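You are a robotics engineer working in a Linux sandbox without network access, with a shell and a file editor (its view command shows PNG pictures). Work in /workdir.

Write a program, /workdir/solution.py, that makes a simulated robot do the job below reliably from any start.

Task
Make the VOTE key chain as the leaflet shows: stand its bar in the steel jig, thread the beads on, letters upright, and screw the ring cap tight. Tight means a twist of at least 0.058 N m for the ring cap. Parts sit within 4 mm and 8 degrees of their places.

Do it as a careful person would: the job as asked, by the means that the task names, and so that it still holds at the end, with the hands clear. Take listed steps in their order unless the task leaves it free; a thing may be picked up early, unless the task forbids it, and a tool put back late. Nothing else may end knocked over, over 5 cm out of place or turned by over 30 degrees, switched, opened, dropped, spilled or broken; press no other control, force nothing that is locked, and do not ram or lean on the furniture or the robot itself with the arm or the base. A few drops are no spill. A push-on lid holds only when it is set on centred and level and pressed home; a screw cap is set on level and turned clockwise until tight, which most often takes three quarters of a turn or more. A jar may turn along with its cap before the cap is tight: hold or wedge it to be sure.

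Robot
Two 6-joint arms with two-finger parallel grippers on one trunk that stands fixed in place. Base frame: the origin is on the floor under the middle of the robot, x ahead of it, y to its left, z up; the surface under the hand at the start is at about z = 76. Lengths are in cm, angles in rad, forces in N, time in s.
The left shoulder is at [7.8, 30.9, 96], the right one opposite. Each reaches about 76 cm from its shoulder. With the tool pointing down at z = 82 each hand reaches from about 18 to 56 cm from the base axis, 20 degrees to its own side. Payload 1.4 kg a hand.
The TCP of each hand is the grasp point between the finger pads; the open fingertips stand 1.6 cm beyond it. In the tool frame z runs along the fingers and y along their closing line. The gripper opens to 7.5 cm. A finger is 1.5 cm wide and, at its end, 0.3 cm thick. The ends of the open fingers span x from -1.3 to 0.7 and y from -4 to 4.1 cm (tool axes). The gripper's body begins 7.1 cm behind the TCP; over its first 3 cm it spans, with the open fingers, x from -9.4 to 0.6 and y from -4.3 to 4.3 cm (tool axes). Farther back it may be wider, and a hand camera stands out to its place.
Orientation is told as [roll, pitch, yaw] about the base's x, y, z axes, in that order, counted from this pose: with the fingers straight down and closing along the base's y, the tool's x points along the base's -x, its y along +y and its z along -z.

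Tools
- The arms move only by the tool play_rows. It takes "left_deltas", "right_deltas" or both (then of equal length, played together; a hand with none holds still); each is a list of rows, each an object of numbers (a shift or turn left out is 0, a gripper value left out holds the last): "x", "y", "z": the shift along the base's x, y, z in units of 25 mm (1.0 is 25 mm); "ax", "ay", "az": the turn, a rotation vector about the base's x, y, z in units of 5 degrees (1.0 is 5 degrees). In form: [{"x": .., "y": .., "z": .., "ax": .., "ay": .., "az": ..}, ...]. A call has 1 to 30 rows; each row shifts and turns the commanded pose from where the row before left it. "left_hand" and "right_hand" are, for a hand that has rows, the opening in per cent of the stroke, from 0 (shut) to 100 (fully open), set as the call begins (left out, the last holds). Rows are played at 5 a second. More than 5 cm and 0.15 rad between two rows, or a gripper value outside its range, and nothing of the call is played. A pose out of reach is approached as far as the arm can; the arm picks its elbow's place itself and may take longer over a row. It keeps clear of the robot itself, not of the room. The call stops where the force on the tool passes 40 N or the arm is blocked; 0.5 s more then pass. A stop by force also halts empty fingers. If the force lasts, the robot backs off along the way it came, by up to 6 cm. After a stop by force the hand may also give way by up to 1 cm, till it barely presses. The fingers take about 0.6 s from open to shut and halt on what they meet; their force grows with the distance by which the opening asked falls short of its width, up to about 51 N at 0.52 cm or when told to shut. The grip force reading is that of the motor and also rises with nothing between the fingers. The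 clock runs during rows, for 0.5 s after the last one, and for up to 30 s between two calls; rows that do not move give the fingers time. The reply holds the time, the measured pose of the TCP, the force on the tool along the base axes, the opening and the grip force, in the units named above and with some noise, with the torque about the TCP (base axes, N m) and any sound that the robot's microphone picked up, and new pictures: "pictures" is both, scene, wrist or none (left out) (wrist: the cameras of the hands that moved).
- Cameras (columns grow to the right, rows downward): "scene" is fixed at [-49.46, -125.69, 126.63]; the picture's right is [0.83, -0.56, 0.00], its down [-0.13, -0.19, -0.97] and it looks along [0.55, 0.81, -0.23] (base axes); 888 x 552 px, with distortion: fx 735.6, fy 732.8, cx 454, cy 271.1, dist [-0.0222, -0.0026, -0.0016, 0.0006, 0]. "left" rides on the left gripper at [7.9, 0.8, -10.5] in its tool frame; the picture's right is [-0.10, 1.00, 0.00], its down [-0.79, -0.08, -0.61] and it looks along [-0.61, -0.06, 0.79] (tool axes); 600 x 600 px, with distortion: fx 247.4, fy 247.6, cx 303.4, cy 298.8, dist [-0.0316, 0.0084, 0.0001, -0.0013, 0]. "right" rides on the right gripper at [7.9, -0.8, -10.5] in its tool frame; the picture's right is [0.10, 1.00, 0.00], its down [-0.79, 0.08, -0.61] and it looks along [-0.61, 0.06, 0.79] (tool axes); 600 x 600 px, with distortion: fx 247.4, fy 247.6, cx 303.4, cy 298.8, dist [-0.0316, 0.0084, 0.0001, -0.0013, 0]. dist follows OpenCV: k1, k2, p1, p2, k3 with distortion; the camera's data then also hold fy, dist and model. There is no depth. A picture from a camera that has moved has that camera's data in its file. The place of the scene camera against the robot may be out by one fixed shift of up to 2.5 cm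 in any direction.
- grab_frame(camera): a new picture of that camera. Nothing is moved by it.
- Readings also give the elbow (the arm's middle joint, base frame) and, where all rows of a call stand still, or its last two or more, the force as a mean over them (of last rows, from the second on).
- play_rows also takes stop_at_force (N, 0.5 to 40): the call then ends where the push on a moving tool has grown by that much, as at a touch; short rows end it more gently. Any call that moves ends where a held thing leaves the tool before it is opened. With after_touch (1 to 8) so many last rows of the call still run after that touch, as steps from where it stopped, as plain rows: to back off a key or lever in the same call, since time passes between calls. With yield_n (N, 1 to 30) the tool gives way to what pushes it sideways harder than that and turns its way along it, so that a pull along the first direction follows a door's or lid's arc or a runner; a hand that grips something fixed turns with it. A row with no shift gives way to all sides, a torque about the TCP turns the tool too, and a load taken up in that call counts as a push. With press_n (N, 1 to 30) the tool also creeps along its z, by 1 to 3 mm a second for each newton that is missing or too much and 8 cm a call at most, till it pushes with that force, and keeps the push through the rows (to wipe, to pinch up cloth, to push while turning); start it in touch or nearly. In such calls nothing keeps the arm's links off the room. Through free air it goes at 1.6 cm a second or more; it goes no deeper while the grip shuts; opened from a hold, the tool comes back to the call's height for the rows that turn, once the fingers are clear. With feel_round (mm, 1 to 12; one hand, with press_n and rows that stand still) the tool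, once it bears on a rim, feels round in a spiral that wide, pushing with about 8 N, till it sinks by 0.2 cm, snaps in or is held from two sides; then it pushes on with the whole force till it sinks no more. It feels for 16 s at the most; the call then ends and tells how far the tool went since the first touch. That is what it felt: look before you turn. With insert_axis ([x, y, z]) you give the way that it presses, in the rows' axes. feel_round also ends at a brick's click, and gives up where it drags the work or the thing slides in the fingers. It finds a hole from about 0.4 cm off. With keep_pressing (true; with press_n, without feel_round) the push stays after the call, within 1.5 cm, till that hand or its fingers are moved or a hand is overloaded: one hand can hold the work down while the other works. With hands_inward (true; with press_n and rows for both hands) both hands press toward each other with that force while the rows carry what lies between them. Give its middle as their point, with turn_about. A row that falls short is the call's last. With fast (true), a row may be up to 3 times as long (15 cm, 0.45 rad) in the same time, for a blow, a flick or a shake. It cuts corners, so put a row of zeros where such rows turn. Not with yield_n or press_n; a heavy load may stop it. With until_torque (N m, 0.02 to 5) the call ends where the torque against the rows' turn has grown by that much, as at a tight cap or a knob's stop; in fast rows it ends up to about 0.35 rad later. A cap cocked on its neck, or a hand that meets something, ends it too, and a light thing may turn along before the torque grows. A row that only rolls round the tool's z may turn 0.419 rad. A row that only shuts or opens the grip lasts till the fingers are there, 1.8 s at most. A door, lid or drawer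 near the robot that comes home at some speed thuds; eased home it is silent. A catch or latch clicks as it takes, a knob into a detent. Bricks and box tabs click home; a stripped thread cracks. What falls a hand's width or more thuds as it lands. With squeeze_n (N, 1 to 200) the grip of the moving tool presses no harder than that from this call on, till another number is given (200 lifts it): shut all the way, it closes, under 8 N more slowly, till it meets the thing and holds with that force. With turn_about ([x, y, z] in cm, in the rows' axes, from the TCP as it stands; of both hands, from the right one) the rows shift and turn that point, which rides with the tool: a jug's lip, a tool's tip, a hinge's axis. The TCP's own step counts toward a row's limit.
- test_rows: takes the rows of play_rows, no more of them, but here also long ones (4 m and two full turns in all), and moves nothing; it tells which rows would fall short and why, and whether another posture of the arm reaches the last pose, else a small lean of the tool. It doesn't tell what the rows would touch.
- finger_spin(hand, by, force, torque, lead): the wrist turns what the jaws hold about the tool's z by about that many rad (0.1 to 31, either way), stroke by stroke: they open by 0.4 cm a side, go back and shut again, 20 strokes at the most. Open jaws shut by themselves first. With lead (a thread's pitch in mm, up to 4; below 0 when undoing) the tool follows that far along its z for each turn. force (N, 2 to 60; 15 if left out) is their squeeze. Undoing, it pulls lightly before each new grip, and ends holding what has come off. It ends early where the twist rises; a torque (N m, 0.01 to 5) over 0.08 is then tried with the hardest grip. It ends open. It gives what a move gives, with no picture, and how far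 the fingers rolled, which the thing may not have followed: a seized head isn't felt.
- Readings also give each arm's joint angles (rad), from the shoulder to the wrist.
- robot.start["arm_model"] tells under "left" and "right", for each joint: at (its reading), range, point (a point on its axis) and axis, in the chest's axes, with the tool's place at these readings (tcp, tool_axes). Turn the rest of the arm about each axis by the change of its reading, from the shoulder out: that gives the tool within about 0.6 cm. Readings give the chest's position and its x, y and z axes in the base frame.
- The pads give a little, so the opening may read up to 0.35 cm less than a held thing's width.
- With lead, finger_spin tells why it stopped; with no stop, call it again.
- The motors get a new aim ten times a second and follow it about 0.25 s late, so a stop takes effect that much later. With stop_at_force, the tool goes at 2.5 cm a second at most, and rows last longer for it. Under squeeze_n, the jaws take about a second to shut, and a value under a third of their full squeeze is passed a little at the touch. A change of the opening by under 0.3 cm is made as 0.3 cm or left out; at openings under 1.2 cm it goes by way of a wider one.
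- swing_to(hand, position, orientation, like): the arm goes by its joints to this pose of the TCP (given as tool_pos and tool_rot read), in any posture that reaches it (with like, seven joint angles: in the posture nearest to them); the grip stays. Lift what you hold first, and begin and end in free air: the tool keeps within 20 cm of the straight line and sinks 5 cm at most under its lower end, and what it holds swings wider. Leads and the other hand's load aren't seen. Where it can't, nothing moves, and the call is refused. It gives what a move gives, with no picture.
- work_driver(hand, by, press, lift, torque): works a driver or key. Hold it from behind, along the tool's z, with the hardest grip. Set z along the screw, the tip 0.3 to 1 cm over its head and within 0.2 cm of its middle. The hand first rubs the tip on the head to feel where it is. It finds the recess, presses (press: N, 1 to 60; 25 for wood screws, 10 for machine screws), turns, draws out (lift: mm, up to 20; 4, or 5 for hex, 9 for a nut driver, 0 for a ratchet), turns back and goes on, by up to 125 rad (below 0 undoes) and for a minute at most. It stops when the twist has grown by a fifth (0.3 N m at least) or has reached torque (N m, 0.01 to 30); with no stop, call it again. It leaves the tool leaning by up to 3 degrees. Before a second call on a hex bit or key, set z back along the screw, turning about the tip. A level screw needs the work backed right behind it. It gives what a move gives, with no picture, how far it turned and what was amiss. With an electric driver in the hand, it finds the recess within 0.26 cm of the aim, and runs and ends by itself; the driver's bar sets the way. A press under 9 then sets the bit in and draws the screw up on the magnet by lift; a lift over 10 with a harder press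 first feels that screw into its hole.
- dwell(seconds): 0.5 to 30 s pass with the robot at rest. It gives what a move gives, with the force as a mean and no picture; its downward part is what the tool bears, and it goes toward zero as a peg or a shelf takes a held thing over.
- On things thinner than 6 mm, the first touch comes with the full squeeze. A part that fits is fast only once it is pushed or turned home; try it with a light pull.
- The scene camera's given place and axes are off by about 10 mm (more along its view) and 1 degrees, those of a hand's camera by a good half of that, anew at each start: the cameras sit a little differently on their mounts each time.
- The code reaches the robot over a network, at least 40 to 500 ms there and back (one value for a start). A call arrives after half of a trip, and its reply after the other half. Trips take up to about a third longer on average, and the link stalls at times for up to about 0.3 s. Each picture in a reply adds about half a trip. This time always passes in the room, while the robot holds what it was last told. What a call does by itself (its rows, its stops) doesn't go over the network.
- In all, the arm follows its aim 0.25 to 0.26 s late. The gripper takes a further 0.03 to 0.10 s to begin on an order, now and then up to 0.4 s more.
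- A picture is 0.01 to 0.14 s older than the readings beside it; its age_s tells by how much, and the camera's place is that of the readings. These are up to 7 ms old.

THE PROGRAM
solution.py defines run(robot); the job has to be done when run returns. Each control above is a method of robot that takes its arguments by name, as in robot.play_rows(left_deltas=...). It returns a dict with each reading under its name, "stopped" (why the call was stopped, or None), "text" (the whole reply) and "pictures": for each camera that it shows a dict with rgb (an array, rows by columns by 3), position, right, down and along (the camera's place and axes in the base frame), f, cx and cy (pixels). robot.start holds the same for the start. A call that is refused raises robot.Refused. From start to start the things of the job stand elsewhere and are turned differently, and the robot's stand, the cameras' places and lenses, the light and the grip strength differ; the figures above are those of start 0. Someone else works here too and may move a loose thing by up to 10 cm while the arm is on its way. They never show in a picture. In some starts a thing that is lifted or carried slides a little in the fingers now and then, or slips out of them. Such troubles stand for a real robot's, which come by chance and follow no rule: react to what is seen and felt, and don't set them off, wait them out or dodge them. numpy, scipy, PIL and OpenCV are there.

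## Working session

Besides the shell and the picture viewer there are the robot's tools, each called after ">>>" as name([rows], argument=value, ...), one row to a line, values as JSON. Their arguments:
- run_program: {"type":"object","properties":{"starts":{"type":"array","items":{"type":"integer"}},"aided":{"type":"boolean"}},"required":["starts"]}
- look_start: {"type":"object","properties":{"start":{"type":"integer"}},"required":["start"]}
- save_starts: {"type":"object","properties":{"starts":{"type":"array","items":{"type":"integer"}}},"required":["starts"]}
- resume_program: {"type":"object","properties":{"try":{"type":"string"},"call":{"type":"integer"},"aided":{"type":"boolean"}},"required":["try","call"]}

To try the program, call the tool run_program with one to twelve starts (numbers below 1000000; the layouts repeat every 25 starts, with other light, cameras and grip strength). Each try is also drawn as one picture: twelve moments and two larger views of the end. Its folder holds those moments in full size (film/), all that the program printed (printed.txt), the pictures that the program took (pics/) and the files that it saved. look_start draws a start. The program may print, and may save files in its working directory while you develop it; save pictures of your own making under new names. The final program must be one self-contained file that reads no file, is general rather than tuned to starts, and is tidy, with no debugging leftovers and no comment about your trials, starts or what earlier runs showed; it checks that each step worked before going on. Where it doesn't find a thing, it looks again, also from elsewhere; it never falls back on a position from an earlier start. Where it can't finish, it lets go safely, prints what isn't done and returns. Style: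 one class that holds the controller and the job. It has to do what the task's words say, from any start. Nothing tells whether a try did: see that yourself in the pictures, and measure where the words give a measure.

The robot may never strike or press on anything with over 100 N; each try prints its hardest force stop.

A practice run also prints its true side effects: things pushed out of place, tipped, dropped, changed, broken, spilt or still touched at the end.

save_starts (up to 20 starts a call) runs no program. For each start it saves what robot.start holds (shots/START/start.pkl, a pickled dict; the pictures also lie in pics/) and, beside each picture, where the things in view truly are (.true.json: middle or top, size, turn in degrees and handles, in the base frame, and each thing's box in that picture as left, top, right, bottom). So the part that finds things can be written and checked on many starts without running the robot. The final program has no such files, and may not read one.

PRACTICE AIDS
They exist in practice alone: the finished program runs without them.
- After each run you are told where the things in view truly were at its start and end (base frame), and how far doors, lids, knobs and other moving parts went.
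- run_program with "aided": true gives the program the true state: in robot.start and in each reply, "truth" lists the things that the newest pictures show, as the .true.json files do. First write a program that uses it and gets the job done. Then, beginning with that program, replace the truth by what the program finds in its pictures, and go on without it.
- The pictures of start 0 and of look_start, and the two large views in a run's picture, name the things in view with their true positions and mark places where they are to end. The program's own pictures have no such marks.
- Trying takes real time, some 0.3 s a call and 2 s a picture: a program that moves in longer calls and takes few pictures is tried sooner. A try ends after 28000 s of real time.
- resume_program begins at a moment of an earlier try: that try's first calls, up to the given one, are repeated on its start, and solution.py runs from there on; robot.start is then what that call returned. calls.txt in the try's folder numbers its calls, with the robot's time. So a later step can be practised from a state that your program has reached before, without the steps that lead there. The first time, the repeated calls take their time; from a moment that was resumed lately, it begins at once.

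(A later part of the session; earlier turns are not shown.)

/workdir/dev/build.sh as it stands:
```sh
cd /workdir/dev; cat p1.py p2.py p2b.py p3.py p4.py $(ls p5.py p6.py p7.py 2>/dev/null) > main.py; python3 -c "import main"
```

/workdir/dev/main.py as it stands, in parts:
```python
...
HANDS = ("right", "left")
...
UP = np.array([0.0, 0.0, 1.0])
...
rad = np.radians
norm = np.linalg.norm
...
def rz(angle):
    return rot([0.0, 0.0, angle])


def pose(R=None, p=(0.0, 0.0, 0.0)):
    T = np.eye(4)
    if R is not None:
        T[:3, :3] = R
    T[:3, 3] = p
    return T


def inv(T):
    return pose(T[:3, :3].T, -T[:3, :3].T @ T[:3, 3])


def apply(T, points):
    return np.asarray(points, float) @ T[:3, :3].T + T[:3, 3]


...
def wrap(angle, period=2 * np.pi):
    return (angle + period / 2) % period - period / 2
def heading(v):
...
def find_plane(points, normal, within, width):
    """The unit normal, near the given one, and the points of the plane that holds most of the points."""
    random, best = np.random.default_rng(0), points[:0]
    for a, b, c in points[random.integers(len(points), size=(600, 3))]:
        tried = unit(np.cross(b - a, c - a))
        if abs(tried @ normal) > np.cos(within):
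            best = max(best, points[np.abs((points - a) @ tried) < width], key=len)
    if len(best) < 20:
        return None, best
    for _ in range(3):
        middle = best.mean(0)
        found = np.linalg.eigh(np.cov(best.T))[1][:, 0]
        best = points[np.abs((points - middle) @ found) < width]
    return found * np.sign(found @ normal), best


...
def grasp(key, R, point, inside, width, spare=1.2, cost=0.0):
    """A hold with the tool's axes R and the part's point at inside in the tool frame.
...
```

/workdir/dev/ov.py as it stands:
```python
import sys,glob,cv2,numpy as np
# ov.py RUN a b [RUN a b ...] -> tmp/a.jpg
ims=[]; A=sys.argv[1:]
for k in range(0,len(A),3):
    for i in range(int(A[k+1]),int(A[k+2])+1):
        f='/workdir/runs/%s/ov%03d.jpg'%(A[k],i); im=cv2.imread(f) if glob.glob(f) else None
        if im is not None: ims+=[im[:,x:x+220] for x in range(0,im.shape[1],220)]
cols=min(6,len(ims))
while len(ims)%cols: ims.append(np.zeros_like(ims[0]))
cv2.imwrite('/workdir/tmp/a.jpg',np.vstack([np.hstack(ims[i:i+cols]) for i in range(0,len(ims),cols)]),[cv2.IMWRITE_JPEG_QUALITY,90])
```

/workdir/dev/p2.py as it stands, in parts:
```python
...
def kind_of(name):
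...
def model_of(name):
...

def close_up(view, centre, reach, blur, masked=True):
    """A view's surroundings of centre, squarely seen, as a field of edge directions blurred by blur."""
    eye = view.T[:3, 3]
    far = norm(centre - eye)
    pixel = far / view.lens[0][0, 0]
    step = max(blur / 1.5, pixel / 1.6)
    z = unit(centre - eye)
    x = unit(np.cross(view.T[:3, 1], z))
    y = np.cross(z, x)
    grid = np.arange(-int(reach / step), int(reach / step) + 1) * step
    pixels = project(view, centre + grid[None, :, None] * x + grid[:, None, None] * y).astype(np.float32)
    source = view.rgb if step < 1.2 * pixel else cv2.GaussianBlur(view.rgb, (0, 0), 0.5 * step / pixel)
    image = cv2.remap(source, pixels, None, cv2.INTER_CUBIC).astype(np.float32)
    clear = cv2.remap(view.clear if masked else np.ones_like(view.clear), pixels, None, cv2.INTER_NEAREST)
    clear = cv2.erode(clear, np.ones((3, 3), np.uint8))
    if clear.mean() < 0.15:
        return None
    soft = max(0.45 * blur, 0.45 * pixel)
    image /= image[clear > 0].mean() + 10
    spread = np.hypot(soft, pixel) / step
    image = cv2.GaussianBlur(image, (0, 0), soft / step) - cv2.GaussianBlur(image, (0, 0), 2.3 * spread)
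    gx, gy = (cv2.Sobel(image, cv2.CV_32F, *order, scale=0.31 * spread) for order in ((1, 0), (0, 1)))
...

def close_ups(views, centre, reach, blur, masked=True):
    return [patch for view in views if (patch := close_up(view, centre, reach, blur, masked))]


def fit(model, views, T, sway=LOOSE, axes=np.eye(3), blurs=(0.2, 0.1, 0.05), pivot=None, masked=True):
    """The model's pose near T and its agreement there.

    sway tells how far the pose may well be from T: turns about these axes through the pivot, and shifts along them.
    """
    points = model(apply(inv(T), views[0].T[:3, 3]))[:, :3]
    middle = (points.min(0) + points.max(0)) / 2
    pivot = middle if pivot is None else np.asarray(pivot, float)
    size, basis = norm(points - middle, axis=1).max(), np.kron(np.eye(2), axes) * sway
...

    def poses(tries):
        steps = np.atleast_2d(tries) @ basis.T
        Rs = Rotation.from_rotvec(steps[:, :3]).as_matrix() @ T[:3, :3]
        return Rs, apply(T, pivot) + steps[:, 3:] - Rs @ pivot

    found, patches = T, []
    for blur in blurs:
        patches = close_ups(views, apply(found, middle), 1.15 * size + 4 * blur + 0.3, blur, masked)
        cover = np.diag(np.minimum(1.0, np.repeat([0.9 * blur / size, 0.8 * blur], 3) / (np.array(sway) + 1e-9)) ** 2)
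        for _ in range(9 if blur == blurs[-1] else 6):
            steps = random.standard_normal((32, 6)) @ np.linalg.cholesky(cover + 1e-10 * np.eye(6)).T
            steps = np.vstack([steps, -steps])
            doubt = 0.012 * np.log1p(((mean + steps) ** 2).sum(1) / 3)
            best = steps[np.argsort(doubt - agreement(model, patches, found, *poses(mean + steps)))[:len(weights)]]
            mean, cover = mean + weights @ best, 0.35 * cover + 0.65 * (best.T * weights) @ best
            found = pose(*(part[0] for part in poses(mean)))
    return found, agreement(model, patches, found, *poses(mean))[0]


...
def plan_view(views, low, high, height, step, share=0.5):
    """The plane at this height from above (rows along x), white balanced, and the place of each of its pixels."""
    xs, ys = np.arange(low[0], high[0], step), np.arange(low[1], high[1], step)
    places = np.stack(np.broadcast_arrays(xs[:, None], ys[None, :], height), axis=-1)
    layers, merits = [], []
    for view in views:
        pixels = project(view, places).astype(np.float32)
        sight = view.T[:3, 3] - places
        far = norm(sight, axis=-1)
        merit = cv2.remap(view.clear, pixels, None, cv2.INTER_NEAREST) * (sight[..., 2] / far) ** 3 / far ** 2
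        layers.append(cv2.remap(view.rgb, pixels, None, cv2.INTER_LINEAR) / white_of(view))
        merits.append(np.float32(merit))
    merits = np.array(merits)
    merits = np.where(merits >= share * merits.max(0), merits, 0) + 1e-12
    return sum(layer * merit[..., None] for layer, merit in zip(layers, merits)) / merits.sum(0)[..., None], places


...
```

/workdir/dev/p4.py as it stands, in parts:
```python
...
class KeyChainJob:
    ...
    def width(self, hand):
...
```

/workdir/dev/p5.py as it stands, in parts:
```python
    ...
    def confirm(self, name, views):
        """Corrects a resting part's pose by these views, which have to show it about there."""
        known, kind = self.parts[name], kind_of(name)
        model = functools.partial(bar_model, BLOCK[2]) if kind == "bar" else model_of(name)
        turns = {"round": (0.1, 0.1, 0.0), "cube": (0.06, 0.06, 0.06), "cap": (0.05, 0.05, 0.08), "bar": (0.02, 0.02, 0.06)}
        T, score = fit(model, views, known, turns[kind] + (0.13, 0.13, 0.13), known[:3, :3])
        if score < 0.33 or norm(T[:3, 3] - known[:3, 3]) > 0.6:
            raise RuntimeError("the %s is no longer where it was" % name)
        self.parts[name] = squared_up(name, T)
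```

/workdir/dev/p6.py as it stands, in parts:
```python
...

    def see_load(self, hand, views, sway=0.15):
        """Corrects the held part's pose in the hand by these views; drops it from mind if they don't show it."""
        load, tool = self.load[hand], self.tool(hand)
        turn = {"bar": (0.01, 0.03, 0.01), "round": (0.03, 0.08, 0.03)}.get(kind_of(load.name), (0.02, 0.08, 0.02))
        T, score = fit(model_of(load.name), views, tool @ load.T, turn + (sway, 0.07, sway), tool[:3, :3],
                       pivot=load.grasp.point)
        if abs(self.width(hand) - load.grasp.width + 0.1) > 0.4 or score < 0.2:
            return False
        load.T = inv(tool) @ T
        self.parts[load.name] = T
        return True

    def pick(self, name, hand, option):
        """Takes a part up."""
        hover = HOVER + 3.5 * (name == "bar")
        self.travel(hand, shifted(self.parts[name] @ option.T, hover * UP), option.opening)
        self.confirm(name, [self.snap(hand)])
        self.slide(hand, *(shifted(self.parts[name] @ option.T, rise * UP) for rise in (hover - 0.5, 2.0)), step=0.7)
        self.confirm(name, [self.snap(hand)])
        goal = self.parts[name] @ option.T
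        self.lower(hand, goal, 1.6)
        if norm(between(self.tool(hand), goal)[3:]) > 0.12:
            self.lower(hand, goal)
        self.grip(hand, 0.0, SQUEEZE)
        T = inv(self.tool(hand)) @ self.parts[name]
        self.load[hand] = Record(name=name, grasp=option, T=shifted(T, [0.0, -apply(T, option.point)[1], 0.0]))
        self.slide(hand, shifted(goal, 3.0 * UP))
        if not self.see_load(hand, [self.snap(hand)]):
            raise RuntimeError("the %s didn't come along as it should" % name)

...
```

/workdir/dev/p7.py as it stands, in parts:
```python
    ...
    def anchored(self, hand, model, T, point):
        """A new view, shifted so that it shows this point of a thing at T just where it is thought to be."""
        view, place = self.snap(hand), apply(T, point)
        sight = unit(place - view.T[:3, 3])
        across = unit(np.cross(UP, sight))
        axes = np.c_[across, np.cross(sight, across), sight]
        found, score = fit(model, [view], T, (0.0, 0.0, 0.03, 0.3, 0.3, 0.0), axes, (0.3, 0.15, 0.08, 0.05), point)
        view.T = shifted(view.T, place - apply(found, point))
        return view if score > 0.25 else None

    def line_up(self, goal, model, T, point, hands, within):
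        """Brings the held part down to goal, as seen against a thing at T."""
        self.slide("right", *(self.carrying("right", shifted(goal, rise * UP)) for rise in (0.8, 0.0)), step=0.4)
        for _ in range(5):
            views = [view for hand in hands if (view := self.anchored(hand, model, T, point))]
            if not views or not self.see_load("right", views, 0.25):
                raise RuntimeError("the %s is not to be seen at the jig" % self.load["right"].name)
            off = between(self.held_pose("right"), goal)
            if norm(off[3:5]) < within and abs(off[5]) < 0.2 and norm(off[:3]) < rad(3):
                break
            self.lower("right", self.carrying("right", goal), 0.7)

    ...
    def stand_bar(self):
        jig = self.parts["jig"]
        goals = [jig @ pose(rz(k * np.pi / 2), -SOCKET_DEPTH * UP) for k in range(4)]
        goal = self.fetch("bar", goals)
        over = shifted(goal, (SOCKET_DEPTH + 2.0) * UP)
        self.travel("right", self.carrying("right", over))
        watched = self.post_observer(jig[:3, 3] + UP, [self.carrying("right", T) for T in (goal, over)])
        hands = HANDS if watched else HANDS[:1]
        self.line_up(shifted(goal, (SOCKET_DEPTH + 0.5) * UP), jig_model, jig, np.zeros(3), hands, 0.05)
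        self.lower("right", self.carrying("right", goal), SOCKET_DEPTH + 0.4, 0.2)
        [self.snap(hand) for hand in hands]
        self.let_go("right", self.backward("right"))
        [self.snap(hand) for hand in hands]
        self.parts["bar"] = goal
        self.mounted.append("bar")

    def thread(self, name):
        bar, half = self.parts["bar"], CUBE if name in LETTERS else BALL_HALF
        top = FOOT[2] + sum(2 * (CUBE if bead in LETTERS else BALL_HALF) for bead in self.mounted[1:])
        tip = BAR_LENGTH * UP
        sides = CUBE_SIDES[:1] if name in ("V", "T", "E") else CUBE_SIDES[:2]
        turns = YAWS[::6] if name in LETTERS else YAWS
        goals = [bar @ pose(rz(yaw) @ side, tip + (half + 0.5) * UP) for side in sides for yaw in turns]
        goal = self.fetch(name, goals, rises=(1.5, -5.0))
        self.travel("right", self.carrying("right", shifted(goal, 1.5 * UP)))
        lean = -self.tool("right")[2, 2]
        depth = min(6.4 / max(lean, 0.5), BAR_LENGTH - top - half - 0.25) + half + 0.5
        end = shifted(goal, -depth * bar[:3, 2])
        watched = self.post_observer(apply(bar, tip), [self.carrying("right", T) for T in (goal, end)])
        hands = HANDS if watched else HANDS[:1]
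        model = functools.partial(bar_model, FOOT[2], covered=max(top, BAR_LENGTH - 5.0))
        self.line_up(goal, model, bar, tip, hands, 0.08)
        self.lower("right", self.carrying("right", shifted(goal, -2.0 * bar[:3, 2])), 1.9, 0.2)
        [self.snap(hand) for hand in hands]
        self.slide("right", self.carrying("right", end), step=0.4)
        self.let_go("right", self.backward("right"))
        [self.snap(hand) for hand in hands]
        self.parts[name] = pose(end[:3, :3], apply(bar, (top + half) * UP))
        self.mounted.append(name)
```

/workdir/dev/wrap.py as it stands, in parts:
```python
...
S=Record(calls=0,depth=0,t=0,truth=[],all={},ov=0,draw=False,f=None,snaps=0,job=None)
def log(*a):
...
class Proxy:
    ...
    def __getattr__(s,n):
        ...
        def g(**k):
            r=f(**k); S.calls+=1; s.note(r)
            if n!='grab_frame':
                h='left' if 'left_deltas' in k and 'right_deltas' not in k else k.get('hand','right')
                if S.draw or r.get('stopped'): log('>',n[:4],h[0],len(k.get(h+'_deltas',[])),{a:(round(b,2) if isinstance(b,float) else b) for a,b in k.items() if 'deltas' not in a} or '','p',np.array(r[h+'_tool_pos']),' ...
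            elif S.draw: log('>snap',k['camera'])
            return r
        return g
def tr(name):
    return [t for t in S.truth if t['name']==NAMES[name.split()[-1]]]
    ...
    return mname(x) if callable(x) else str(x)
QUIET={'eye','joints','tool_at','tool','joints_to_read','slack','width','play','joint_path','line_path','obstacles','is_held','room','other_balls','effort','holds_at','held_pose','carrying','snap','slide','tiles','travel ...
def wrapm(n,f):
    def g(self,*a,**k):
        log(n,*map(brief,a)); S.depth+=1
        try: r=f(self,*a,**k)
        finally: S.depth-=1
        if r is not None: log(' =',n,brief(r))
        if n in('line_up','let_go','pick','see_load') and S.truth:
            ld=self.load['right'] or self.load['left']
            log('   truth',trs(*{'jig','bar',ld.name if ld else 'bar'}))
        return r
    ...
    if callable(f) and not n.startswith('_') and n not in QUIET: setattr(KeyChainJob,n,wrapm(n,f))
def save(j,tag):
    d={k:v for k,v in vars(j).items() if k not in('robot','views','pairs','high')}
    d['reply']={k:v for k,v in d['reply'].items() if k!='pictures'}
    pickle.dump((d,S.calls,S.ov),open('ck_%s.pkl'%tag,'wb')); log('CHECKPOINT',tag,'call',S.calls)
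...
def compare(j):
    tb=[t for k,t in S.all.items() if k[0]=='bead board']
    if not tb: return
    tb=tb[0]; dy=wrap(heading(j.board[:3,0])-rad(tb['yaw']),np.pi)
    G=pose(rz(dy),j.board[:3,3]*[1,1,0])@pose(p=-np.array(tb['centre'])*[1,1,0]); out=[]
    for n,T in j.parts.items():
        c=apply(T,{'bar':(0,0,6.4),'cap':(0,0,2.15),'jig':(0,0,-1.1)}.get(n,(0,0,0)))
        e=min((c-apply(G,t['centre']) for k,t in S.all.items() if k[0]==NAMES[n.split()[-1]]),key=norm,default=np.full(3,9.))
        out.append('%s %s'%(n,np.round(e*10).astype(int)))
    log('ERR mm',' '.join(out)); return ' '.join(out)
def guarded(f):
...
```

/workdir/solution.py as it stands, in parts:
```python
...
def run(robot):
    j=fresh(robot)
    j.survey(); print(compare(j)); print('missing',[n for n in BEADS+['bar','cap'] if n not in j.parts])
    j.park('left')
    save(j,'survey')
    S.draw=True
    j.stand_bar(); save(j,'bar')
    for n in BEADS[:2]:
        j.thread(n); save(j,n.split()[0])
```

View /workdir/tmp/a.jpg

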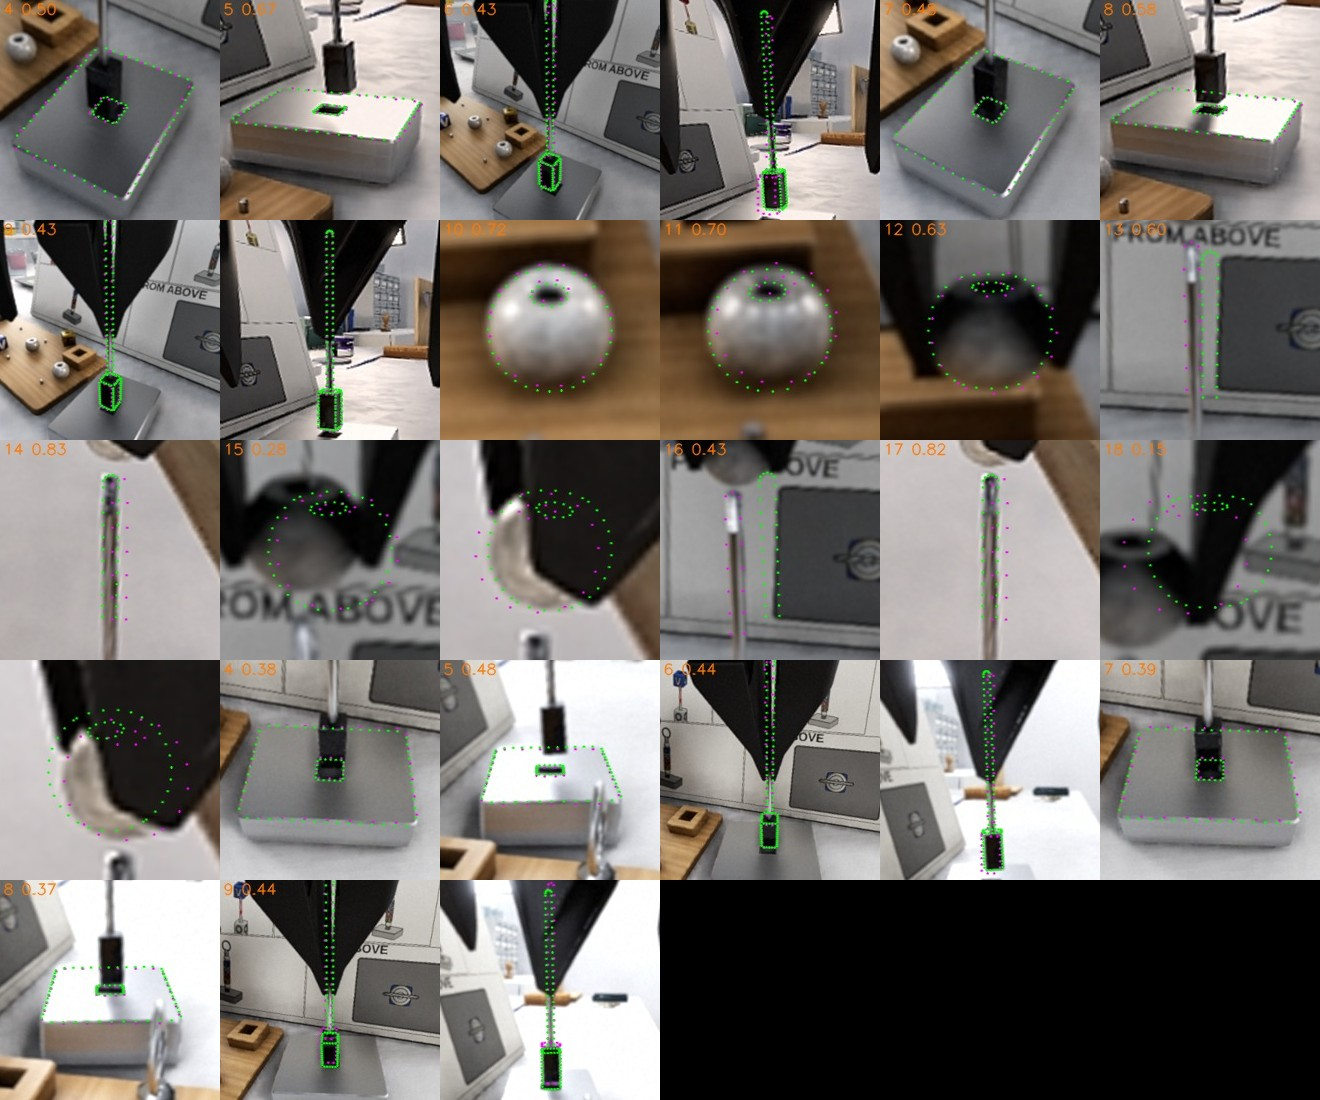

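```bash
cd /workdir; cat > dev/ed.py <<'EOF'
def sub(f,a,b,cnt=1):
    f='/workdir/dev/'+f; s=open(f).read(); assert a in s,(f,a); open(f,'w').write(s.replace(a,b,cnt))
def cut(f,a,b,new):
    f='/workdir/dev/'+f; s=open(f).read(); i=s.index(a); k=s.index(b,i) if b else len(s); open(f,'w').write(s[:i]+new+s[k:])
EOF
cd dev; python3 - <<'EOF'
from ed import *
sub('p2.py',"blurs=(0.2, 0.1, 0.05), pivot=None, masked=True):","blurs=(0.2, 0.1, 0.05), pivot=None, trust=0.012):")
sub('p2.py',"1.15 * size + 4 * blur + 0.3, blur, masked)","1.15 * size + 4 * blur + 0.3, blur)")
sub('p2.py',"doubt = 0.012 * np.log1p","doubt = trust * np.log1p")
sub('p2.py',"def close_ups(views, centre, reach, blur, masked=True):","def close_ups(views, centre, reach, blur):")
sub('p2.py',"close_up(view, centre, reach, blur, masked))]","close_up(view, centre, reach, blur))]")
sub('p2.py',"def close_up(view, centre, reach, blur, masked=True):","def close_up(view, centre, reach, blur):")
sub('p2.py',"view.clear if masked else np.ones_like(view.clear), pixels","view.clear, pixels")
cut('p6.py',"    def see_load(","    def pick(",'''    def see_load(self, hand, views):
        """Corrects the held part's pose in the hand by these views; False if they don't show it there."""
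        load, tool = self.load[hand], self.tool(hand)
        axes = np.c_[np.cross(tool[:3, 1], UP), tool[:3, 1], UP]
        turn = {"bar": (0.008, 0.015, 0.01), "round": (0.02, 0.04, 0.0)}.get(kind_of(load.name), (0.015, 0.04, 0.015))
        T, score = fit(model_of(load.name), views, tool @ load.T, turn + (0.08, 0.06, 0.08), axes, (0.1, 0.05),
                       load.grasp.point, 0.03)
        if abs(self.width(hand) - load.grasp.width + 0.1) > 0.4 or score < 0.2:
            return False
        load.T = inv(tool) @ T
        self.parts[load.name] = T
        return True

''')
sub('p7.py',"found, score = fit(model, [view], T, (0.0, 0.0, 0.03, 0.3, 0.3, 0.0), axes, (0.3, 0.15, 0.08, 0.05), point)",
"""sway, blurs = (0.1, (0.1, 0.05)) if hand == "right" else (0.25, (0.2, 0.1, 0.05))
        found, score = fit(model, [view], T, (0.0, 0.0, 0.01, sway, 0.07, 0.0), axes, blurs, point, 0.04)""")
sub('p7.py','self.see_load("right", views, 0.25)','self.see_load("right", views)')
sub('p7.py',"for _ in range(5):","for _ in range(3):")
sub('p7.py',"hands, 0.05)","hands, 0.07)")
sub('p7.py',"hands, 0.08)","hands, 0.1)")
sub('p5.py',"known[:3, :3])\n","known[:3, :3], trust=0.03)\n")
# wrapper: dump views with truth, log belief errors
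sub('wrap.py',"def save(j,tag):",'''def gauge(j):
    tb=[t for k,t in S.all.items() if k[0]=='bead board']
    if not tb: return None
    tb=tb[0]; dy=wrap(heading(j.board[:3,0])-rad(tb['yaw']),np.pi)
    return pose(rz(dy),j.board[:3,3]*[1,1,0])@pose(p=-np.array(tb['centre'])*[1,1,0])
def mid(n,T): return apply(T,{'bar':(0,0,6.4),'cap':(0,0,2.15),'jig':(0,0,-1.1)}.get(n,(0,0,0)))
def belief(j,n,T):
    if getattr(j,'G',None) is None or not tr(n): return ''
    t=min(tr(n),key=lambda t:norm(mid(n,T)-apply(j.G,t['centre'])))
    return '%s%s y%s t%s err%s dyaw%.0f tilt%.0f'%(n,np.array(t['centre']),t.get('yaw'),t.get('tilt'),np.round((mid(n,T)-apply(j.G,t['centre']))*10,1),np.degrees(wrap(heading(T[:3,0])-heading(j.G[:3,0])-rad(t.get('yaw') or 0),np.pi/2)),np.degrees(np.arccos(min(1,T[2,2]))))
_snap=KeyChainJob.snap
def snap(self,hand):
    v=_snap(self,hand)
    if S.draw:
        d=dict(vars(v)); d['rgb']=cv2.imencode('.png',v.rgb,[cv2.IMWRITE_PNG_COMPRESSION,1])[1]; d['clear']=cv2.imencode('.png',v.clear)[1]
        pickle.dump(dict(view=d,truth=S.truth,G=getattr(self,'G',None),parts=self.parts,load=self.load,tools={h:self.tool(h) for h in HANDS},widths={h:self.width(h) for h in HANDS},mounted=self.mounted),open('v%04d.pkl'%S.calls,'wb'))
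    return v
KeyChainJob.snap=snap
def save(j,tag):''')
cut('wrap.py',"        if n in('line_up','let_go'","        return r\n    return g\nfor n,f",'''        if n in('see_load','confirm') and S.truth:
            nm=self.load[a[0]].name if n=='see_load' else a[0]
            log('   truth',belief(self,nm,self.parts[nm]),'|',belief(self,'bar',self.parts['bar']) if self.mounted else '')
        if n in('thread','stand_bar','screw_cap') and S.truth: log('   TRUTH',' | '.join(belief(self,m,self.parts[m]) for m in ['jig']+self.mounted))
''')
sub('wrap.py',"        if r is not None: log(","        if r is not None and r is not True: log(")
sub('wrap.py',"log('ERR mm',","j.G=G; log('ERR mm',")
sub('wrap.py',"'backward',","'backward','lower',")
EOF
bash build.sh; cd ..; sed -i 's/BEADS\[:2\]/BEADS/; s/n.split()\[0\]/n.split()[0]/' solution.py; cat solution.py
```

```text
import sys; sys.path.insert(0,'/workdir/dev')
from wrap import *
@guarded
def run(robot):
    j=fresh(robot)
    j.survey(); print(compare(j)); print('missing',[n for n in BEADS+['bar','cap'] if n not in j.parts])
    j.park('left')
    save(j,'survey')
    S.draw=True
    j.stand_bar(); save(j,'bar')
    for n in BEADS:
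        j.thread(n); save(j,n.split()[0])
```

>>> run_program(starts=[0,1,7,2], aided=true)

```text
start 0: the program ran to its end; ended at 513 s after 243 calls; force stops 0; side effects: none; picture: runs/011_start0/film.png
truly, at the start (base frame, cm): beading jig middle [38.4, -24.1, 77.1], turned 35.0 degrees; key chain bar middle [43.6, -8.8, 83.2], turned -90.0 degrees; round bead middle [34.6, 6.6, 76.7], turned 167.0 degrees; gold e bead middle [39.9, 14.9, 76.8], turned -82.0 degrees; red t bead middle [38.4, 10.8, 77.6], turned -85.0 degrees; silver o bead middle [44.8, 7.3, 77.6], turned -11.0 degrees; blue v bead middle [38.4, 4.4, 77.6], turned -96.0 degrees; round bead middle [34.6, -4.6, 76.7], turned 80.0 degrees; ring cap middle [47.3, -7.9, 76.6], turned -14.0 degrees; key chain leaflet middle [56.0, -10.0, 90.5], turned -90.0 degrees; stir stick middle [43.4, 53.2, 76.1], turned -94.0 degrees; stir stick middle [46.6, 54.0, 76.1], turned -89.0 degrees; stir stick middle [49.8, 53.2, 76.1], turned -92.0 degrees; bead board middle [41.0, 1.0, 77.0], turned -90.0 degrees; stir stick middle [53.0, 54.0, 76.1], turned -87.0 degrees; mixing cup middle [65.0, 45.0, 80.3], turned -90.0 degrees
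truly, at the end (base frame, cm): beading jig middle [38.4, -24.1, 77.1], turned 35.0 degrees; key chain bar middle [38.4, -24.1, 83.2], turned -55.0 degrees; round bead middle [38.4, -24.1, 79.9], turned -150.0 degrees; gold e bead middle [38.4, -24.1, 81.4], turned -141.0 degrees; red t bead middle [38.5, -24.1, 83.1], turned -145.0 degrees; silver o bead middle [38.5, -24.1, 84.8], turned 36.0 degrees; blue v bead middle [38.4, -24.1, 86.5], turned -146.0 degrees; round bead middle [38.5, -24.1, 88.1], turned 120.0 degrees; ring cap middle [47.3, -7.9, 76.6], turned -14.0 degrees; key chain leaflet middle [56.0, -10.0, 90.5], turned -90.0 degrees; bead board middle [41.0, 1.0, 77.0], turned -90.0 degrees; charm mould right edge middle [69.5, -29.3, 76.2], turned to -0.0 degrees (shut 0.0, open 80.0); charm mould middle [69.5, -23.0, 76.4], turned -90.0 degrees; charm mould left edge middle [69.5, -16.8, 76.2], turned to 0.0 degrees (shut 0.0, open 80.0); coaster mould middle [65.0, -48.5, 76.8], turned -90.0 degrees; white resin blank middle [72.3, -26.8, 76.5], turned -90.0 degrees
truly, parts that move: kitchen scale tare button slides from 0 (shut) to 2 (open) mm: -0 at the start, -0 to -0 on the way, -0 at the end; charm mould right edge turns from 0 (shut) to 80 (open) degrees: -0 at the start, -0 to -0 on the way, -0 at the end; charm mould left edge turns from 0 (shut) to 80 (open) degrees: 0 at the start, 0 to 0 on the way, 0 at the end; letter mould left edge turns from 0 (shut) to 80 (open) degrees: 0 at the start, 0 to 0 on the way, 0 at the end
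jig [-1  0  0] bar [ 0  0 -1] first round [0 0 0] last round [0 0 0] E [ 0 -1  1] V [ 0 -1  1] T [0 0 1] cap [ 1 -1  0] O [0 0 1]
missing []
calls 243 t 511 cpu 76

start 1: the program ran to its end; ended at 200 s after 120 calls; force stops 0; side effects: none; picture: runs/011_start1/film.png
truly, at the start (base frame, cm): beading jig middle [44.3, -6.7, 77.1], turned -171.0 degrees; key chain bar middle [48.6, 1.2, 83.2], turned -90.0 degrees; round bead middle [45.4, 0.8, 77.5], turned -91.0 degrees; gold e bead middle [50.5, 5.5, 77.6], turned -29.0 degrees; red t bead middle [43.4, 20.8, 77.6], turned -85.0 degrees; silver o bead middle [48.6, 20.8, 77.6], turned -76.0 degrees; blue v bead middle [43.8, 11.4, 77.6], turned -171.0 degrees; round bead middle [46.5, 7.8, 77.5], turned 144.0 degrees; ring cap middle [39.5, 13.2, 76.7], turned 147.0 degrees; bead board middle [46.0, 11.0, 77.0], turned -90.0 degrees; key chain leaflet middle [60.6, -0.8, 90.5], turned -89.0 degrees; stir stick middle [48.4, 63.2, 76.1], turned -94.0 degrees; stir stick middle [51.6, 64.0, 76.1], turned -89.0 degrees; stir stick middle [54.8, 63.2, 76.1], turned -92.0 degrees; stir stick middle [58.0, 64.0, 76.1], turned -87.0 degrees
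truly, at the end (base frame, cm): beading jig middle [44.3, -6.7, 77.1], turned -171.0 degrees; key chain bar middle [44.3, -6.7, 83.2], turned -81.0 degrees; round bead middle [44.3, -6.7, 79.9], turned -68.0 degrees; gold e bead middle [50.5, 5.6, 77.6], turned -29.0 degrees; red t bead middle [43.4, 20.9, 77.6], turned -85.0 degrees; silver o bead middle [48.6, 20.9, 77.6], turned -76.0 degrees; blue v bead middle [43.8, 11.5, 77.6], turned -171.0 degrees; round bead middle [46.5, 7.9, 77.5], turned 144.0 degrees; ring cap middle [39.5, 13.2, 76.6], turned 148.0 degrees; bead board middle [46.0, 11.1, 77.0], turned -90.0 degrees; key chain leaflet middle [60.6, -0.8, 90.5], turned -89.0 degrees; letter mould middle [74.5, 10.0, 76.5], turned -90.0 degrees; letter mould left edge middle [74.3, 16.6, 76.5], turned to 0.0 degrees (shut 0.0, open 80.0); kitchen scale tare button middle [65.9, 31.5, 77.9], slid to -0.0 (shut 0.0, open 0.2); stir stick middle [48.4, 63.2, 76.1], turned -94.0 degrees; stir stick middle [51.6, 64.0, 76.1], turned -89.0 degrees
truly, parts that move: kitchen scale tare button slides from 0 (shut) to 2 (open) mm: -0 at the start, -0 to -0 on the way, -0 at the end; charm mould right edge turns from 0 (shut) to 80 (open) degrees: -0 at the start, -0 to -0 on the way, -0 at the end; letter mould left edge turns from 0 (shut) to 80 (open) degrees: 0 at the start, 0 to 0 on the way, 0 at the end; letter mould right edge turns from 0 (shut) to 80 (open) degrees: 0 at the start, 0 to 0 on the way, 0 at the end
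jig [0 0 0] bar [ 0 -1  0] first round [0 0 1] last round [0 0 0] cap [0 0 1] V [0 0 1] T [0 0 1] E [0 0 1] O [0 0 1]
missing []
^^^^^^^^^^^^^^^^^^^^^^^^^^^^^^^^^^^^^^^^^^^^^^^^^^^^^^^^
  File "/workdir/dev/main.py", line 1013, in slide
    self.move({hand: self.line_path(hand, stops, step)}, **options)
                     ~~~~~~~~~~~~~~^^^^^^^^^^^^^^^^^^^
  File "/workdir/dev/main.py", line 1005, in line_path
    raise RuntimeError("the way leads out of the arm's reach")
RuntimeError: the way leads out of the arm's reach

calls 120 t 200 cpu 53

start 7: the program ran to its end; ended at 333 s after 157 calls; force stops 0; side effects: kc bead t is still touched; picture: runs/011_start7/film.png
truly, at the start (base frame, cm): beading jig middle [41.6, -7.6, 77.1], turned -79.0 degrees; key chain bar middle [43.6, 1.2, 83.2], turned -90.0 degrees; round bead middle [34.6, 13.7, 76.7], turned 117.0 degrees; gold e bead middle [37.4, 17.3, 77.6], turned -105.0 degrees; red t bead middle [49.4, 21.8, 76.8], turned -105.0 degrees; silver o bead middle [42.6, 17.9, 77.6], turned -78.0 degrees; blue v bead middle [42.6, 24.3, 77.3], turned -47.0 degrees; round bead middle [38.4, 8.0, 77.5], turned -90.0 degrees; ring cap middle [38.4, 1.2, 78.9], turned -90.0 degrees; bead board middle [41.0, 11.0, 77.0], turned -90.0 degrees; key chain leaflet middle [54.4, -3.0, 90.5], turned -90.0 degrees; silver key clip middle [40.5, -71.1, 76.2], turned -90.0 degrees; kitchen scale tare button middle [60.9, 31.5, 77.9], slid to -0.0 (shut 0.0, open 0.2); brass key clip middle [39.5, -75.6, 76.2], turned -90.0 degrees; art brush middle [59.5, -59.0, 76.5], turned -88.0 degrees; coaster mould middle [65.0, -38.5, 76.8], turned -90.0 degrees
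truly, at the end (base frame, cm): beading jig middle [41.6, -7.6, 77.1], turned -79.0 degrees; key chain bar middle [41.6, -7.6, 83.2], turned -79.0 degrees; round bead middle [34.6, 13.7, 76.7], turned 117.0 degrees; gold e bead middle [41.6, -7.6, 81.4], turned -169.0 degrees; red t bead middle [49.4, 21.9, 79.5], turned -105.0 degrees; silver o bead middle [42.6, 17.9, 77.6], turned -78.0 degrees; blue v bead middle [42.6, 24.4, 77.3], turned -47.0 degrees; round bead middle [41.6, -7.6, 79.9], turned -86.0 degrees; bead board middle [41.0, 11.0, 77.0], turned -90.0 degrees; kitchen scale middle [69.5, 37.0, 76.9], turned -90.0 degrees; key chain leaflet middle [54.4, -3.0, 90.5], turned -90.0 degrees; mixing cup middle [65.0, 55.0, 80.3], turned -90.0 degrees; silver key clip middle [40.5, -71.1, 76.2], turned -90.0 degrees; alcohol bottle middle [87.0, 27.0, 83.4], turned -90.0 degrees; lid middle [87.0, 27.0, 90.3], turned -90.0 degrees; coaster mould middle [65.0, -38.5, 76.8], turned -90.0 degrees
truly, parts that move: kitchen scale tare button slides from 0 (shut) to 2 (open) mm: -0 at the start, -0 to -0 on the way, -0 at the end; charm mould right edge turns from 0 (shut) to 80 (open) degrees: -0 at the start, -0 to -0 on the way, -0 at the end; letter mould left edge turns from 0 (shut) to 80 (open) degrees: 0 at the start, 0 to 0 on the way, 0 at the end; letter mould right edge turns from 0 (shut) to 80 (open) degrees: 0 at the start, 0 to 0 on the way, 0 at the end
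jig [0 0 0] bar [ 0  0 -1] first round [0 0 0] last round [0 0 1] T [0 0 1] O [0 0 1] V [1 1 0] E [0 1 1] cap [0 0 1]
missing []
, in g
    try: r=f(self,*a,**k)
           ~^^^^^^^^^^^^^
  File "/workdir/dev/main.py", line 1425, in put_down
    self.travel(hand, shifted(self.carrying(hand, T), 3.0 * UP))
    ~~~~~~~~~~~^^^^^^^^^^^^^^^^^^^^^^^^^^^^^^^^^^^^^^^^^^^^^^^^^
  File "/workdir/dev/main.py", line 1098, in travel
    raise RuntimeError("no free way for the %s hand" % hand)
RuntimeError: no free way for the left hand

calls 157 t 333 cpu 63

start 2: the program ran to its end; ended at 203 s after 90 calls; force stops 0; side effects: none; picture: runs/011_start2/film.png
truly, at the start (base frame, cm): beading jig middle [48.2, -18.1, 77.1], turned -167.0 degrees; key chain bar middle [53.6, -8.8, 83.2], turned -90.0 degrees; round bead middle [56.9, -8.7, 76.7], turned -166.0 degrees; gold e bead middle [50.9, -1.2, 77.6], turned 47.0 degrees; red t bead middle [44.5, 8.9, 76.8], turned 103.0 degrees; silver o bead middle [53.6, 10.8, 77.6], turned -76.0 degrees; blue v bead middle [44.6, 3.8, 76.8], turned -70.0 degrees; round bead middle [53.5, -5.3, 77.5], turned 105.0 degrees; ring cap middle [48.8, -11.4, 77.1], turned -51.0 degrees; stir stick middle [53.4, 53.2, 76.1], turned -94.0 degrees; stir stick middle [56.6, 54.0, 76.1], turned -89.0 degrees; stir stick middle [59.8, 53.2, 76.1], turned -92.0 degrees; bead board middle [51.0, 1.0, 77.0], turned -90.0 degrees; key chain leaflet middle [66.0, -10.0, 90.5], turned -90.0 degrees; stir stick middle [63.0, 54.0, 76.1], turned -87.0 degrees
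truly, at the end (base frame, cm): beading jig middle [48.2, -18.1, 77.1], turned -167.0 degrees; key chain bar middle [48.2, -18.1, 83.2], turned -77.0 degrees; round bead middle [56.9, -8.7, 76.7], turned -166.0 degrees; gold e bead middle [50.9, -1.2, 77.6], turned 47.0 degrees; red t bead middle [44.5, 8.9, 76.8], turned 103.0 degrees; silver o bead middle [53.6, 10.8, 77.6], turned -76.0 degrees; blue v bead middle [44.6, 3.8, 76.8], turned -70.0 degrees; round bead middle [50.6, -6.3, 77.5], turned 107.0 degrees; ring cap middle [48.8, -11.3, 77.1], turned -51.0 degrees; bead board middle [51.0, 1.0, 77.0], turned -90.0 degrees; key chain leaflet middle [66.0, -10.0, 90.5], turned -90.0 degrees; letter mould left edge middle [79.3, 6.6, 76.5], turned to 0.0 degrees (shut 0.0, open 80.0); kitchen scale tare button middle [70.9, 21.5, 77.9], slid to -0.0 (shut 0.0, open 0.2); stir stick middle [56.6, 54.0, 76.1], turned -89.0 degrees; stir stick middle [59.8, 53.2, 76.1], turned -92.0 degrees; stir stick middle [63.0, 54.0, 76.1], turned -87.0 degrees
truly, parts that move: kitchen scale tare button slides from 0 (shut) to 2 (open) mm: -0 at the start, -0 to -0 on the way, -0 at the end; charm mould right edge turns from 0 (shut) to 80 (open) degrees: -0 at the start, -0 to -0 on the way, -0 at the end; letter mould left edge turns from 0 (shut) to 80 (open) degrees: 0 at the start, 0 to 0 on the way, 0 at the end
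jig [1 0 0] bar [0 0 0] first round [0 1 0] T [0 1 1] cap [0 1 1] V [0 1 0] last round [1 0 0] E [0 1 1] O [0 1 0]
missing []
 "/workdir/dev/main.py", line 1402, in pick
    self.confirm(name, [self.snap(hand)])
    ~~~~~~~~~~~~^^^^^^^^^^^^^^^^^^^^^^^^^
  File "/workdir/dev/wrap.py", line 68, in g
    try: r=f(self,*a,**k)
           ~^^^^^^^^^^^^^
  File "/workdir/dev/main.py", line 1293, in confirm
    raise RuntimeError("the %s is no longer where it was" % name)
RuntimeError: the first round is no longer where it was

calls 90 t 203 cpu 65
```

```bash
cd /workdir
grep CHECK runs/011_start*/log.txt | cut -c1-80; grep -h "truth\|TRUTH" runs/011_start0/log.txt | cut -c1-5,21-150 | sed 's/   */ /g' | grep -v TRUTH | cut -d'|' -f1 | awk '{printf "%s%s", $0, (NR%2?"  ":"\n")}' | sed 's/truth //g'; echo; grep -B3 -A1 Traceback runs/011_start1/log.txt | cut -c1-200; grep -B14 Traceback runs/011_start7/log.txt | cut -c1-200
```

```text
runs/011_start0/log.txt:  65  128.3 c 46.6  CHECKPOINT survey call 65
runs/011_start0/log.txt:  92  201.3 c 50.0  CHECKPOINT bar call 92
runs/011_start0/log.txt: 117  257.6 c 58.3  CHECKPOINT first call 117
runs/011_start0/log.txt: 142  309.4 c 60.6  CHECKPOINT E call 142
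runs/011_start0/log.txt: 165  358.7 c 62.8  CHECKPOINT T call 165
runs/011_start0/log.txt: 190  408.4 c 65.2  CHECKPOINT O call 190
runs/011_start0/log.txt: 218  459.2 c 67.5  CHECKPOINT V call 218
runs/011_start0/log.txt: 243  511.4 c 75.8  CHECKPOINT last call 243
runs/011_start1/log.txt:  64   91.8 c 42.4  CHECKPOINT survey call 64
runs/011_start1/log.txt:  88  148.4 c 45.2  CHECKPOINT bar call 88
runs/011_start1/log.txt: 117  191.8 c 52.1  CHECKPOINT first call 117
runs/011_start2/log.txt:  64  117.7 c 56.9  CHECKPOINT survey call 64
runs/011_start2/log.txt:  87  186.7 c 59.5  CHECKPOINT bar call 87
runs/011_start7/log.txt:  64  126.6 c 45.5  CHECKPOINT survey call 64
runs/011_start7/log.txt:  91  198.8 c 48.7  CHECKPOINT bar call 91
runs/011_start7/log.txt: 120  255.5 c 56.1  CHECKPOINT first call 120
runs/011_start7/log.txt: 148  306.4 c 58.2  CHECKPOINT E call 148
 67 bar[43.6 -8.8 83.2] y-90.0 t0 err[-0.5 0.7 -1.4] dyaw-1 tilt0    69 bar[43.6 -8.8 83.2] y-90.0 t0 err[-1.1 0.4 -0.4] dyaw-0 tilt0 
 73 bar[43.6 -8.8 86. ] y-90.0 t0 err[-0.5 1. -0.6] dyaw-0 tilt1    78 bar[ 38.3 -24. 85.3] y-56.0 t1 err[-0.5 -0.9 -0.4] dyaw0 tilt0 
 81 bar[ 38.4 -24.1 85.2] y-55.0 t1 err[-0.9 -0.8 0.4] dyaw-1 tilt1    84 bar[ 38.4 -24.1 85. ] y-55.0 t1 err[-1.4 0.1 0.9] dyaw-1 tilt0 
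 95 first round[34.6 6.6 76.7] y167.0 t0 err[0.8 0.7 0.8] dyaw-23 tilt0    97 first round[34.6 6.6 76.7] y167.0 t0 err[0.6 0.8 0.7] dyaw-23 tilt0 
 101 first round[34.7 6.7 79.4] y168.0 t0 err[-0.1 0.2 2. ] dyaw-24 tilt2    106 first round[ 38.4 -23.9 90.9] y-151.0 t2 err[ 0.6 1.6 -0.8] dyaw-25 tilt3 
 109 first round[ 38.2 -24.2 91. ] y-151.0 t1 err[ 1.4 1.9 -1.5] dyaw-25 tilt2    120 E[39.9 14.9 76.8] y-82.0 t0 err[-0. -1.1 2.3] dyaw-0 tilt0 
 122 E[39.9 14.9 76.8] y-82.0 t0 err[ 0.3 -0.9 2.3] dyaw-2 tilt0    126 E[39.7 14.9 79.5] y-84.0 t0 err[ 1.6 -1.1 2.5] dyaw-0 tilt1 
 131 E[ 38.5 -23.9 91. ] y-145.0 t2 err[-1.5 -0.5 -0. ] dyaw-0 tilt0    134 E[ 38.5 -23.9 90.9] y-145.0 t2 err[-1.4 -0.9 0.5] dyaw-1 tilt1 
 145 T[38.4 10.8 77.6] y-85.0 t0 err[-0.7 0.3 1.6] dyaw-0 tilt0    147 T[38.4 10.8 77.6] y-85.0 t0 err[-0.2 0.1 1.3] dyaw0 tilt0 
 152 T[38.3 10.8 80.2] y-85.0 t0 err[0.5 0.2 2. ] dyaw0 tilt0    157 T[ 38.4 -24.1 90.9] y-145.0 t1 err[-1. -0.3 0.1] dyaw-1 tilt1 
 168 O[44.8 7.3 77.6] y-11.0 t0 err[-0.1 -0.2 1.5] dyaw-1 tilt0    170 O[44.8 7.3 77.6] y-11.0 t0 err[-0.4 -0.3 1.6] dyaw-1 tilt0 
 174 O[44.7 7.2 80.2] y-12.0 t0 err[-0.4 0.2 2.4] dyaw-0 tilt0    179 O[ 38.5 -23.9 91. ] y35.0 t0 err[-0.6 -0.6 0. ] dyaw-1 tilt1 
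 182 O[ 38.4 -24. 90.9] y35.0 t1 err[-0.8 -0.4 0.1] dyaw-0 tilt1    193 V[38.4 4.4 77.6] y-96.0 t0 err[-0.2 -0.3 1.3] dyaw0 tilt0 
 195 V[38.4 4.4 77.6] y-96.0 t0 err[-0.2 -0.4 1.1] dyaw1 tilt0    199 V[38.3 4.3 80.3] y-96.0 t0 err[-0.3 1.1 1.3] dyaw1 tilt1 
 204 V[ 38.6 -23.9 91. ] y-146.0 t1 err[-0.8 -0.3 0.8] dyaw1 tilt1    207 V[ 38.4 -24. 90.9] y-146.0 t0 err[0.1 0.4 0.8] dyaw1 tilt1 
 210 V[ 38.3 -24.2 90.9] y-146.0 t1 err[ 0.5 0.8 -0.1] dyaw0 tilt1    221 last round[34.6 -4.6 76.7] y80.0 t0 err[ 0.6 -0.3 0.5] dyaw4 tilt0 
 223 last round[34.6 -4.6 76.7] y80.0 t0 err[ 0.4 -0.4 0.1] dyaw4 tilt0    227 last round[34.6 -4.7 79.4] y79.0 t0 err[0.2 1.2 0.6] dyaw5 tilt2 
 232 last round[ 38.5 -24. 91. ] y120.0 t2 err[-0.9 0.4 0. ] dyaw4 tilt1    235 last round[ 38.4 -24.1 90.8] y120.0 t2 err[-0.2 0.3 -0. ] dyaw4 tilt0 

 120  199.6 c 53.2        confirm E ({hand=right})
 120  199.6 c 53.2          fit ov22 cube_model('E',) r s=0.50 turn [ 0.88 -0.67 -4.04] shift [-0.03  0.17  0.01]
 120  199.6 c 53.2           truth E[50.5  5.6 77.6] y-29.0 t0 err[-0.   0.3  0.7] dyaw-3 tilt0 | bar[44.3 -6.7 83.2] y-81.0 t0 err[-0.3 -0.1  0. ] dyaw0 tilt0
 120  199.6 c 53.2  Traceback (most recent call last):
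  File "/workdir/dev/wrap.py", line 120, in run
 152  320.9 c 62.6        >snap left
 152  320.9 c 62.6        confirm T ({hand=left})
 152  320.9 c 62.6          fit ov38 cube_model('T',) l s=0.63 turn [ 0.89 -1.08 -0.92] shift [ 0.04  0.02 -0.01]
 152  320.9 c 62.6           truth T[49.4 21.8 76.8] y-105.0 t90 err[0.1 1.3 1.1] dyaw0 tilt90 | bar[41.6 -7.6 83.2] y-79.0 t0 err[-0.3 -0.1 -0. ] dyaw0 tilt0
 153  324.0 c 62.6        > play l 7  p [49.22 21.84 78.23] F [-0.8  0.   0.9] M [0.03 0.05 0.03] w 2.81 0.1  
 154  325.8 c 62.6        > play l 1 {'squeeze_n': 25.0, 'left_hand': 0.0} p [49.2  21.82 78.17] F [ 1.2 -0.2  2.3] M [ 0.08  0.   -0.02] w 1.68 25.1  
 155  328.1 c 62.6        > play l 7  p [49.28 21.87 80.83] F [ 3.9 -0.5 -1.6] M [-0.01  0.01  0.01] w 1.68 24.9  
 156  328.1 c 62.6        >snap left
 156  328.1 c 62.7        see_load left ({hand=left})
 156  328.1 c 62.7          fit ov39 cube_model('T',) l s=0.59 turn [ 1.27 -0.51 -0.42] shift [-0.05  0.   -0.09]
 156  328.1 c 62.7           truth T[49.4 21.9 79.4] y-105.0 t90 err[-0.1  0.9  0.8] dyaw-0 tilt90 | bar[41.6 -7.6 83.2] y-79.0 t0 err[-0.3 -0.1 -0. ] dyaw0 tilt0
 156  328.1 c 62.7      put_down left [[32.    6.   76.83] z[-0.87  0.5   0.  ]]
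 156  328.1 c 62.7        park right
 157  333.2 c 62.8          > play r 16  p [ 31.6  -42.23  97.38] F [ 2.5 -1.2  1. ] M [-0.04 -0.01 -0.01] w 2.46 0.0  
 157  333.2 c 62.9  Traceback (most recent call last):
```

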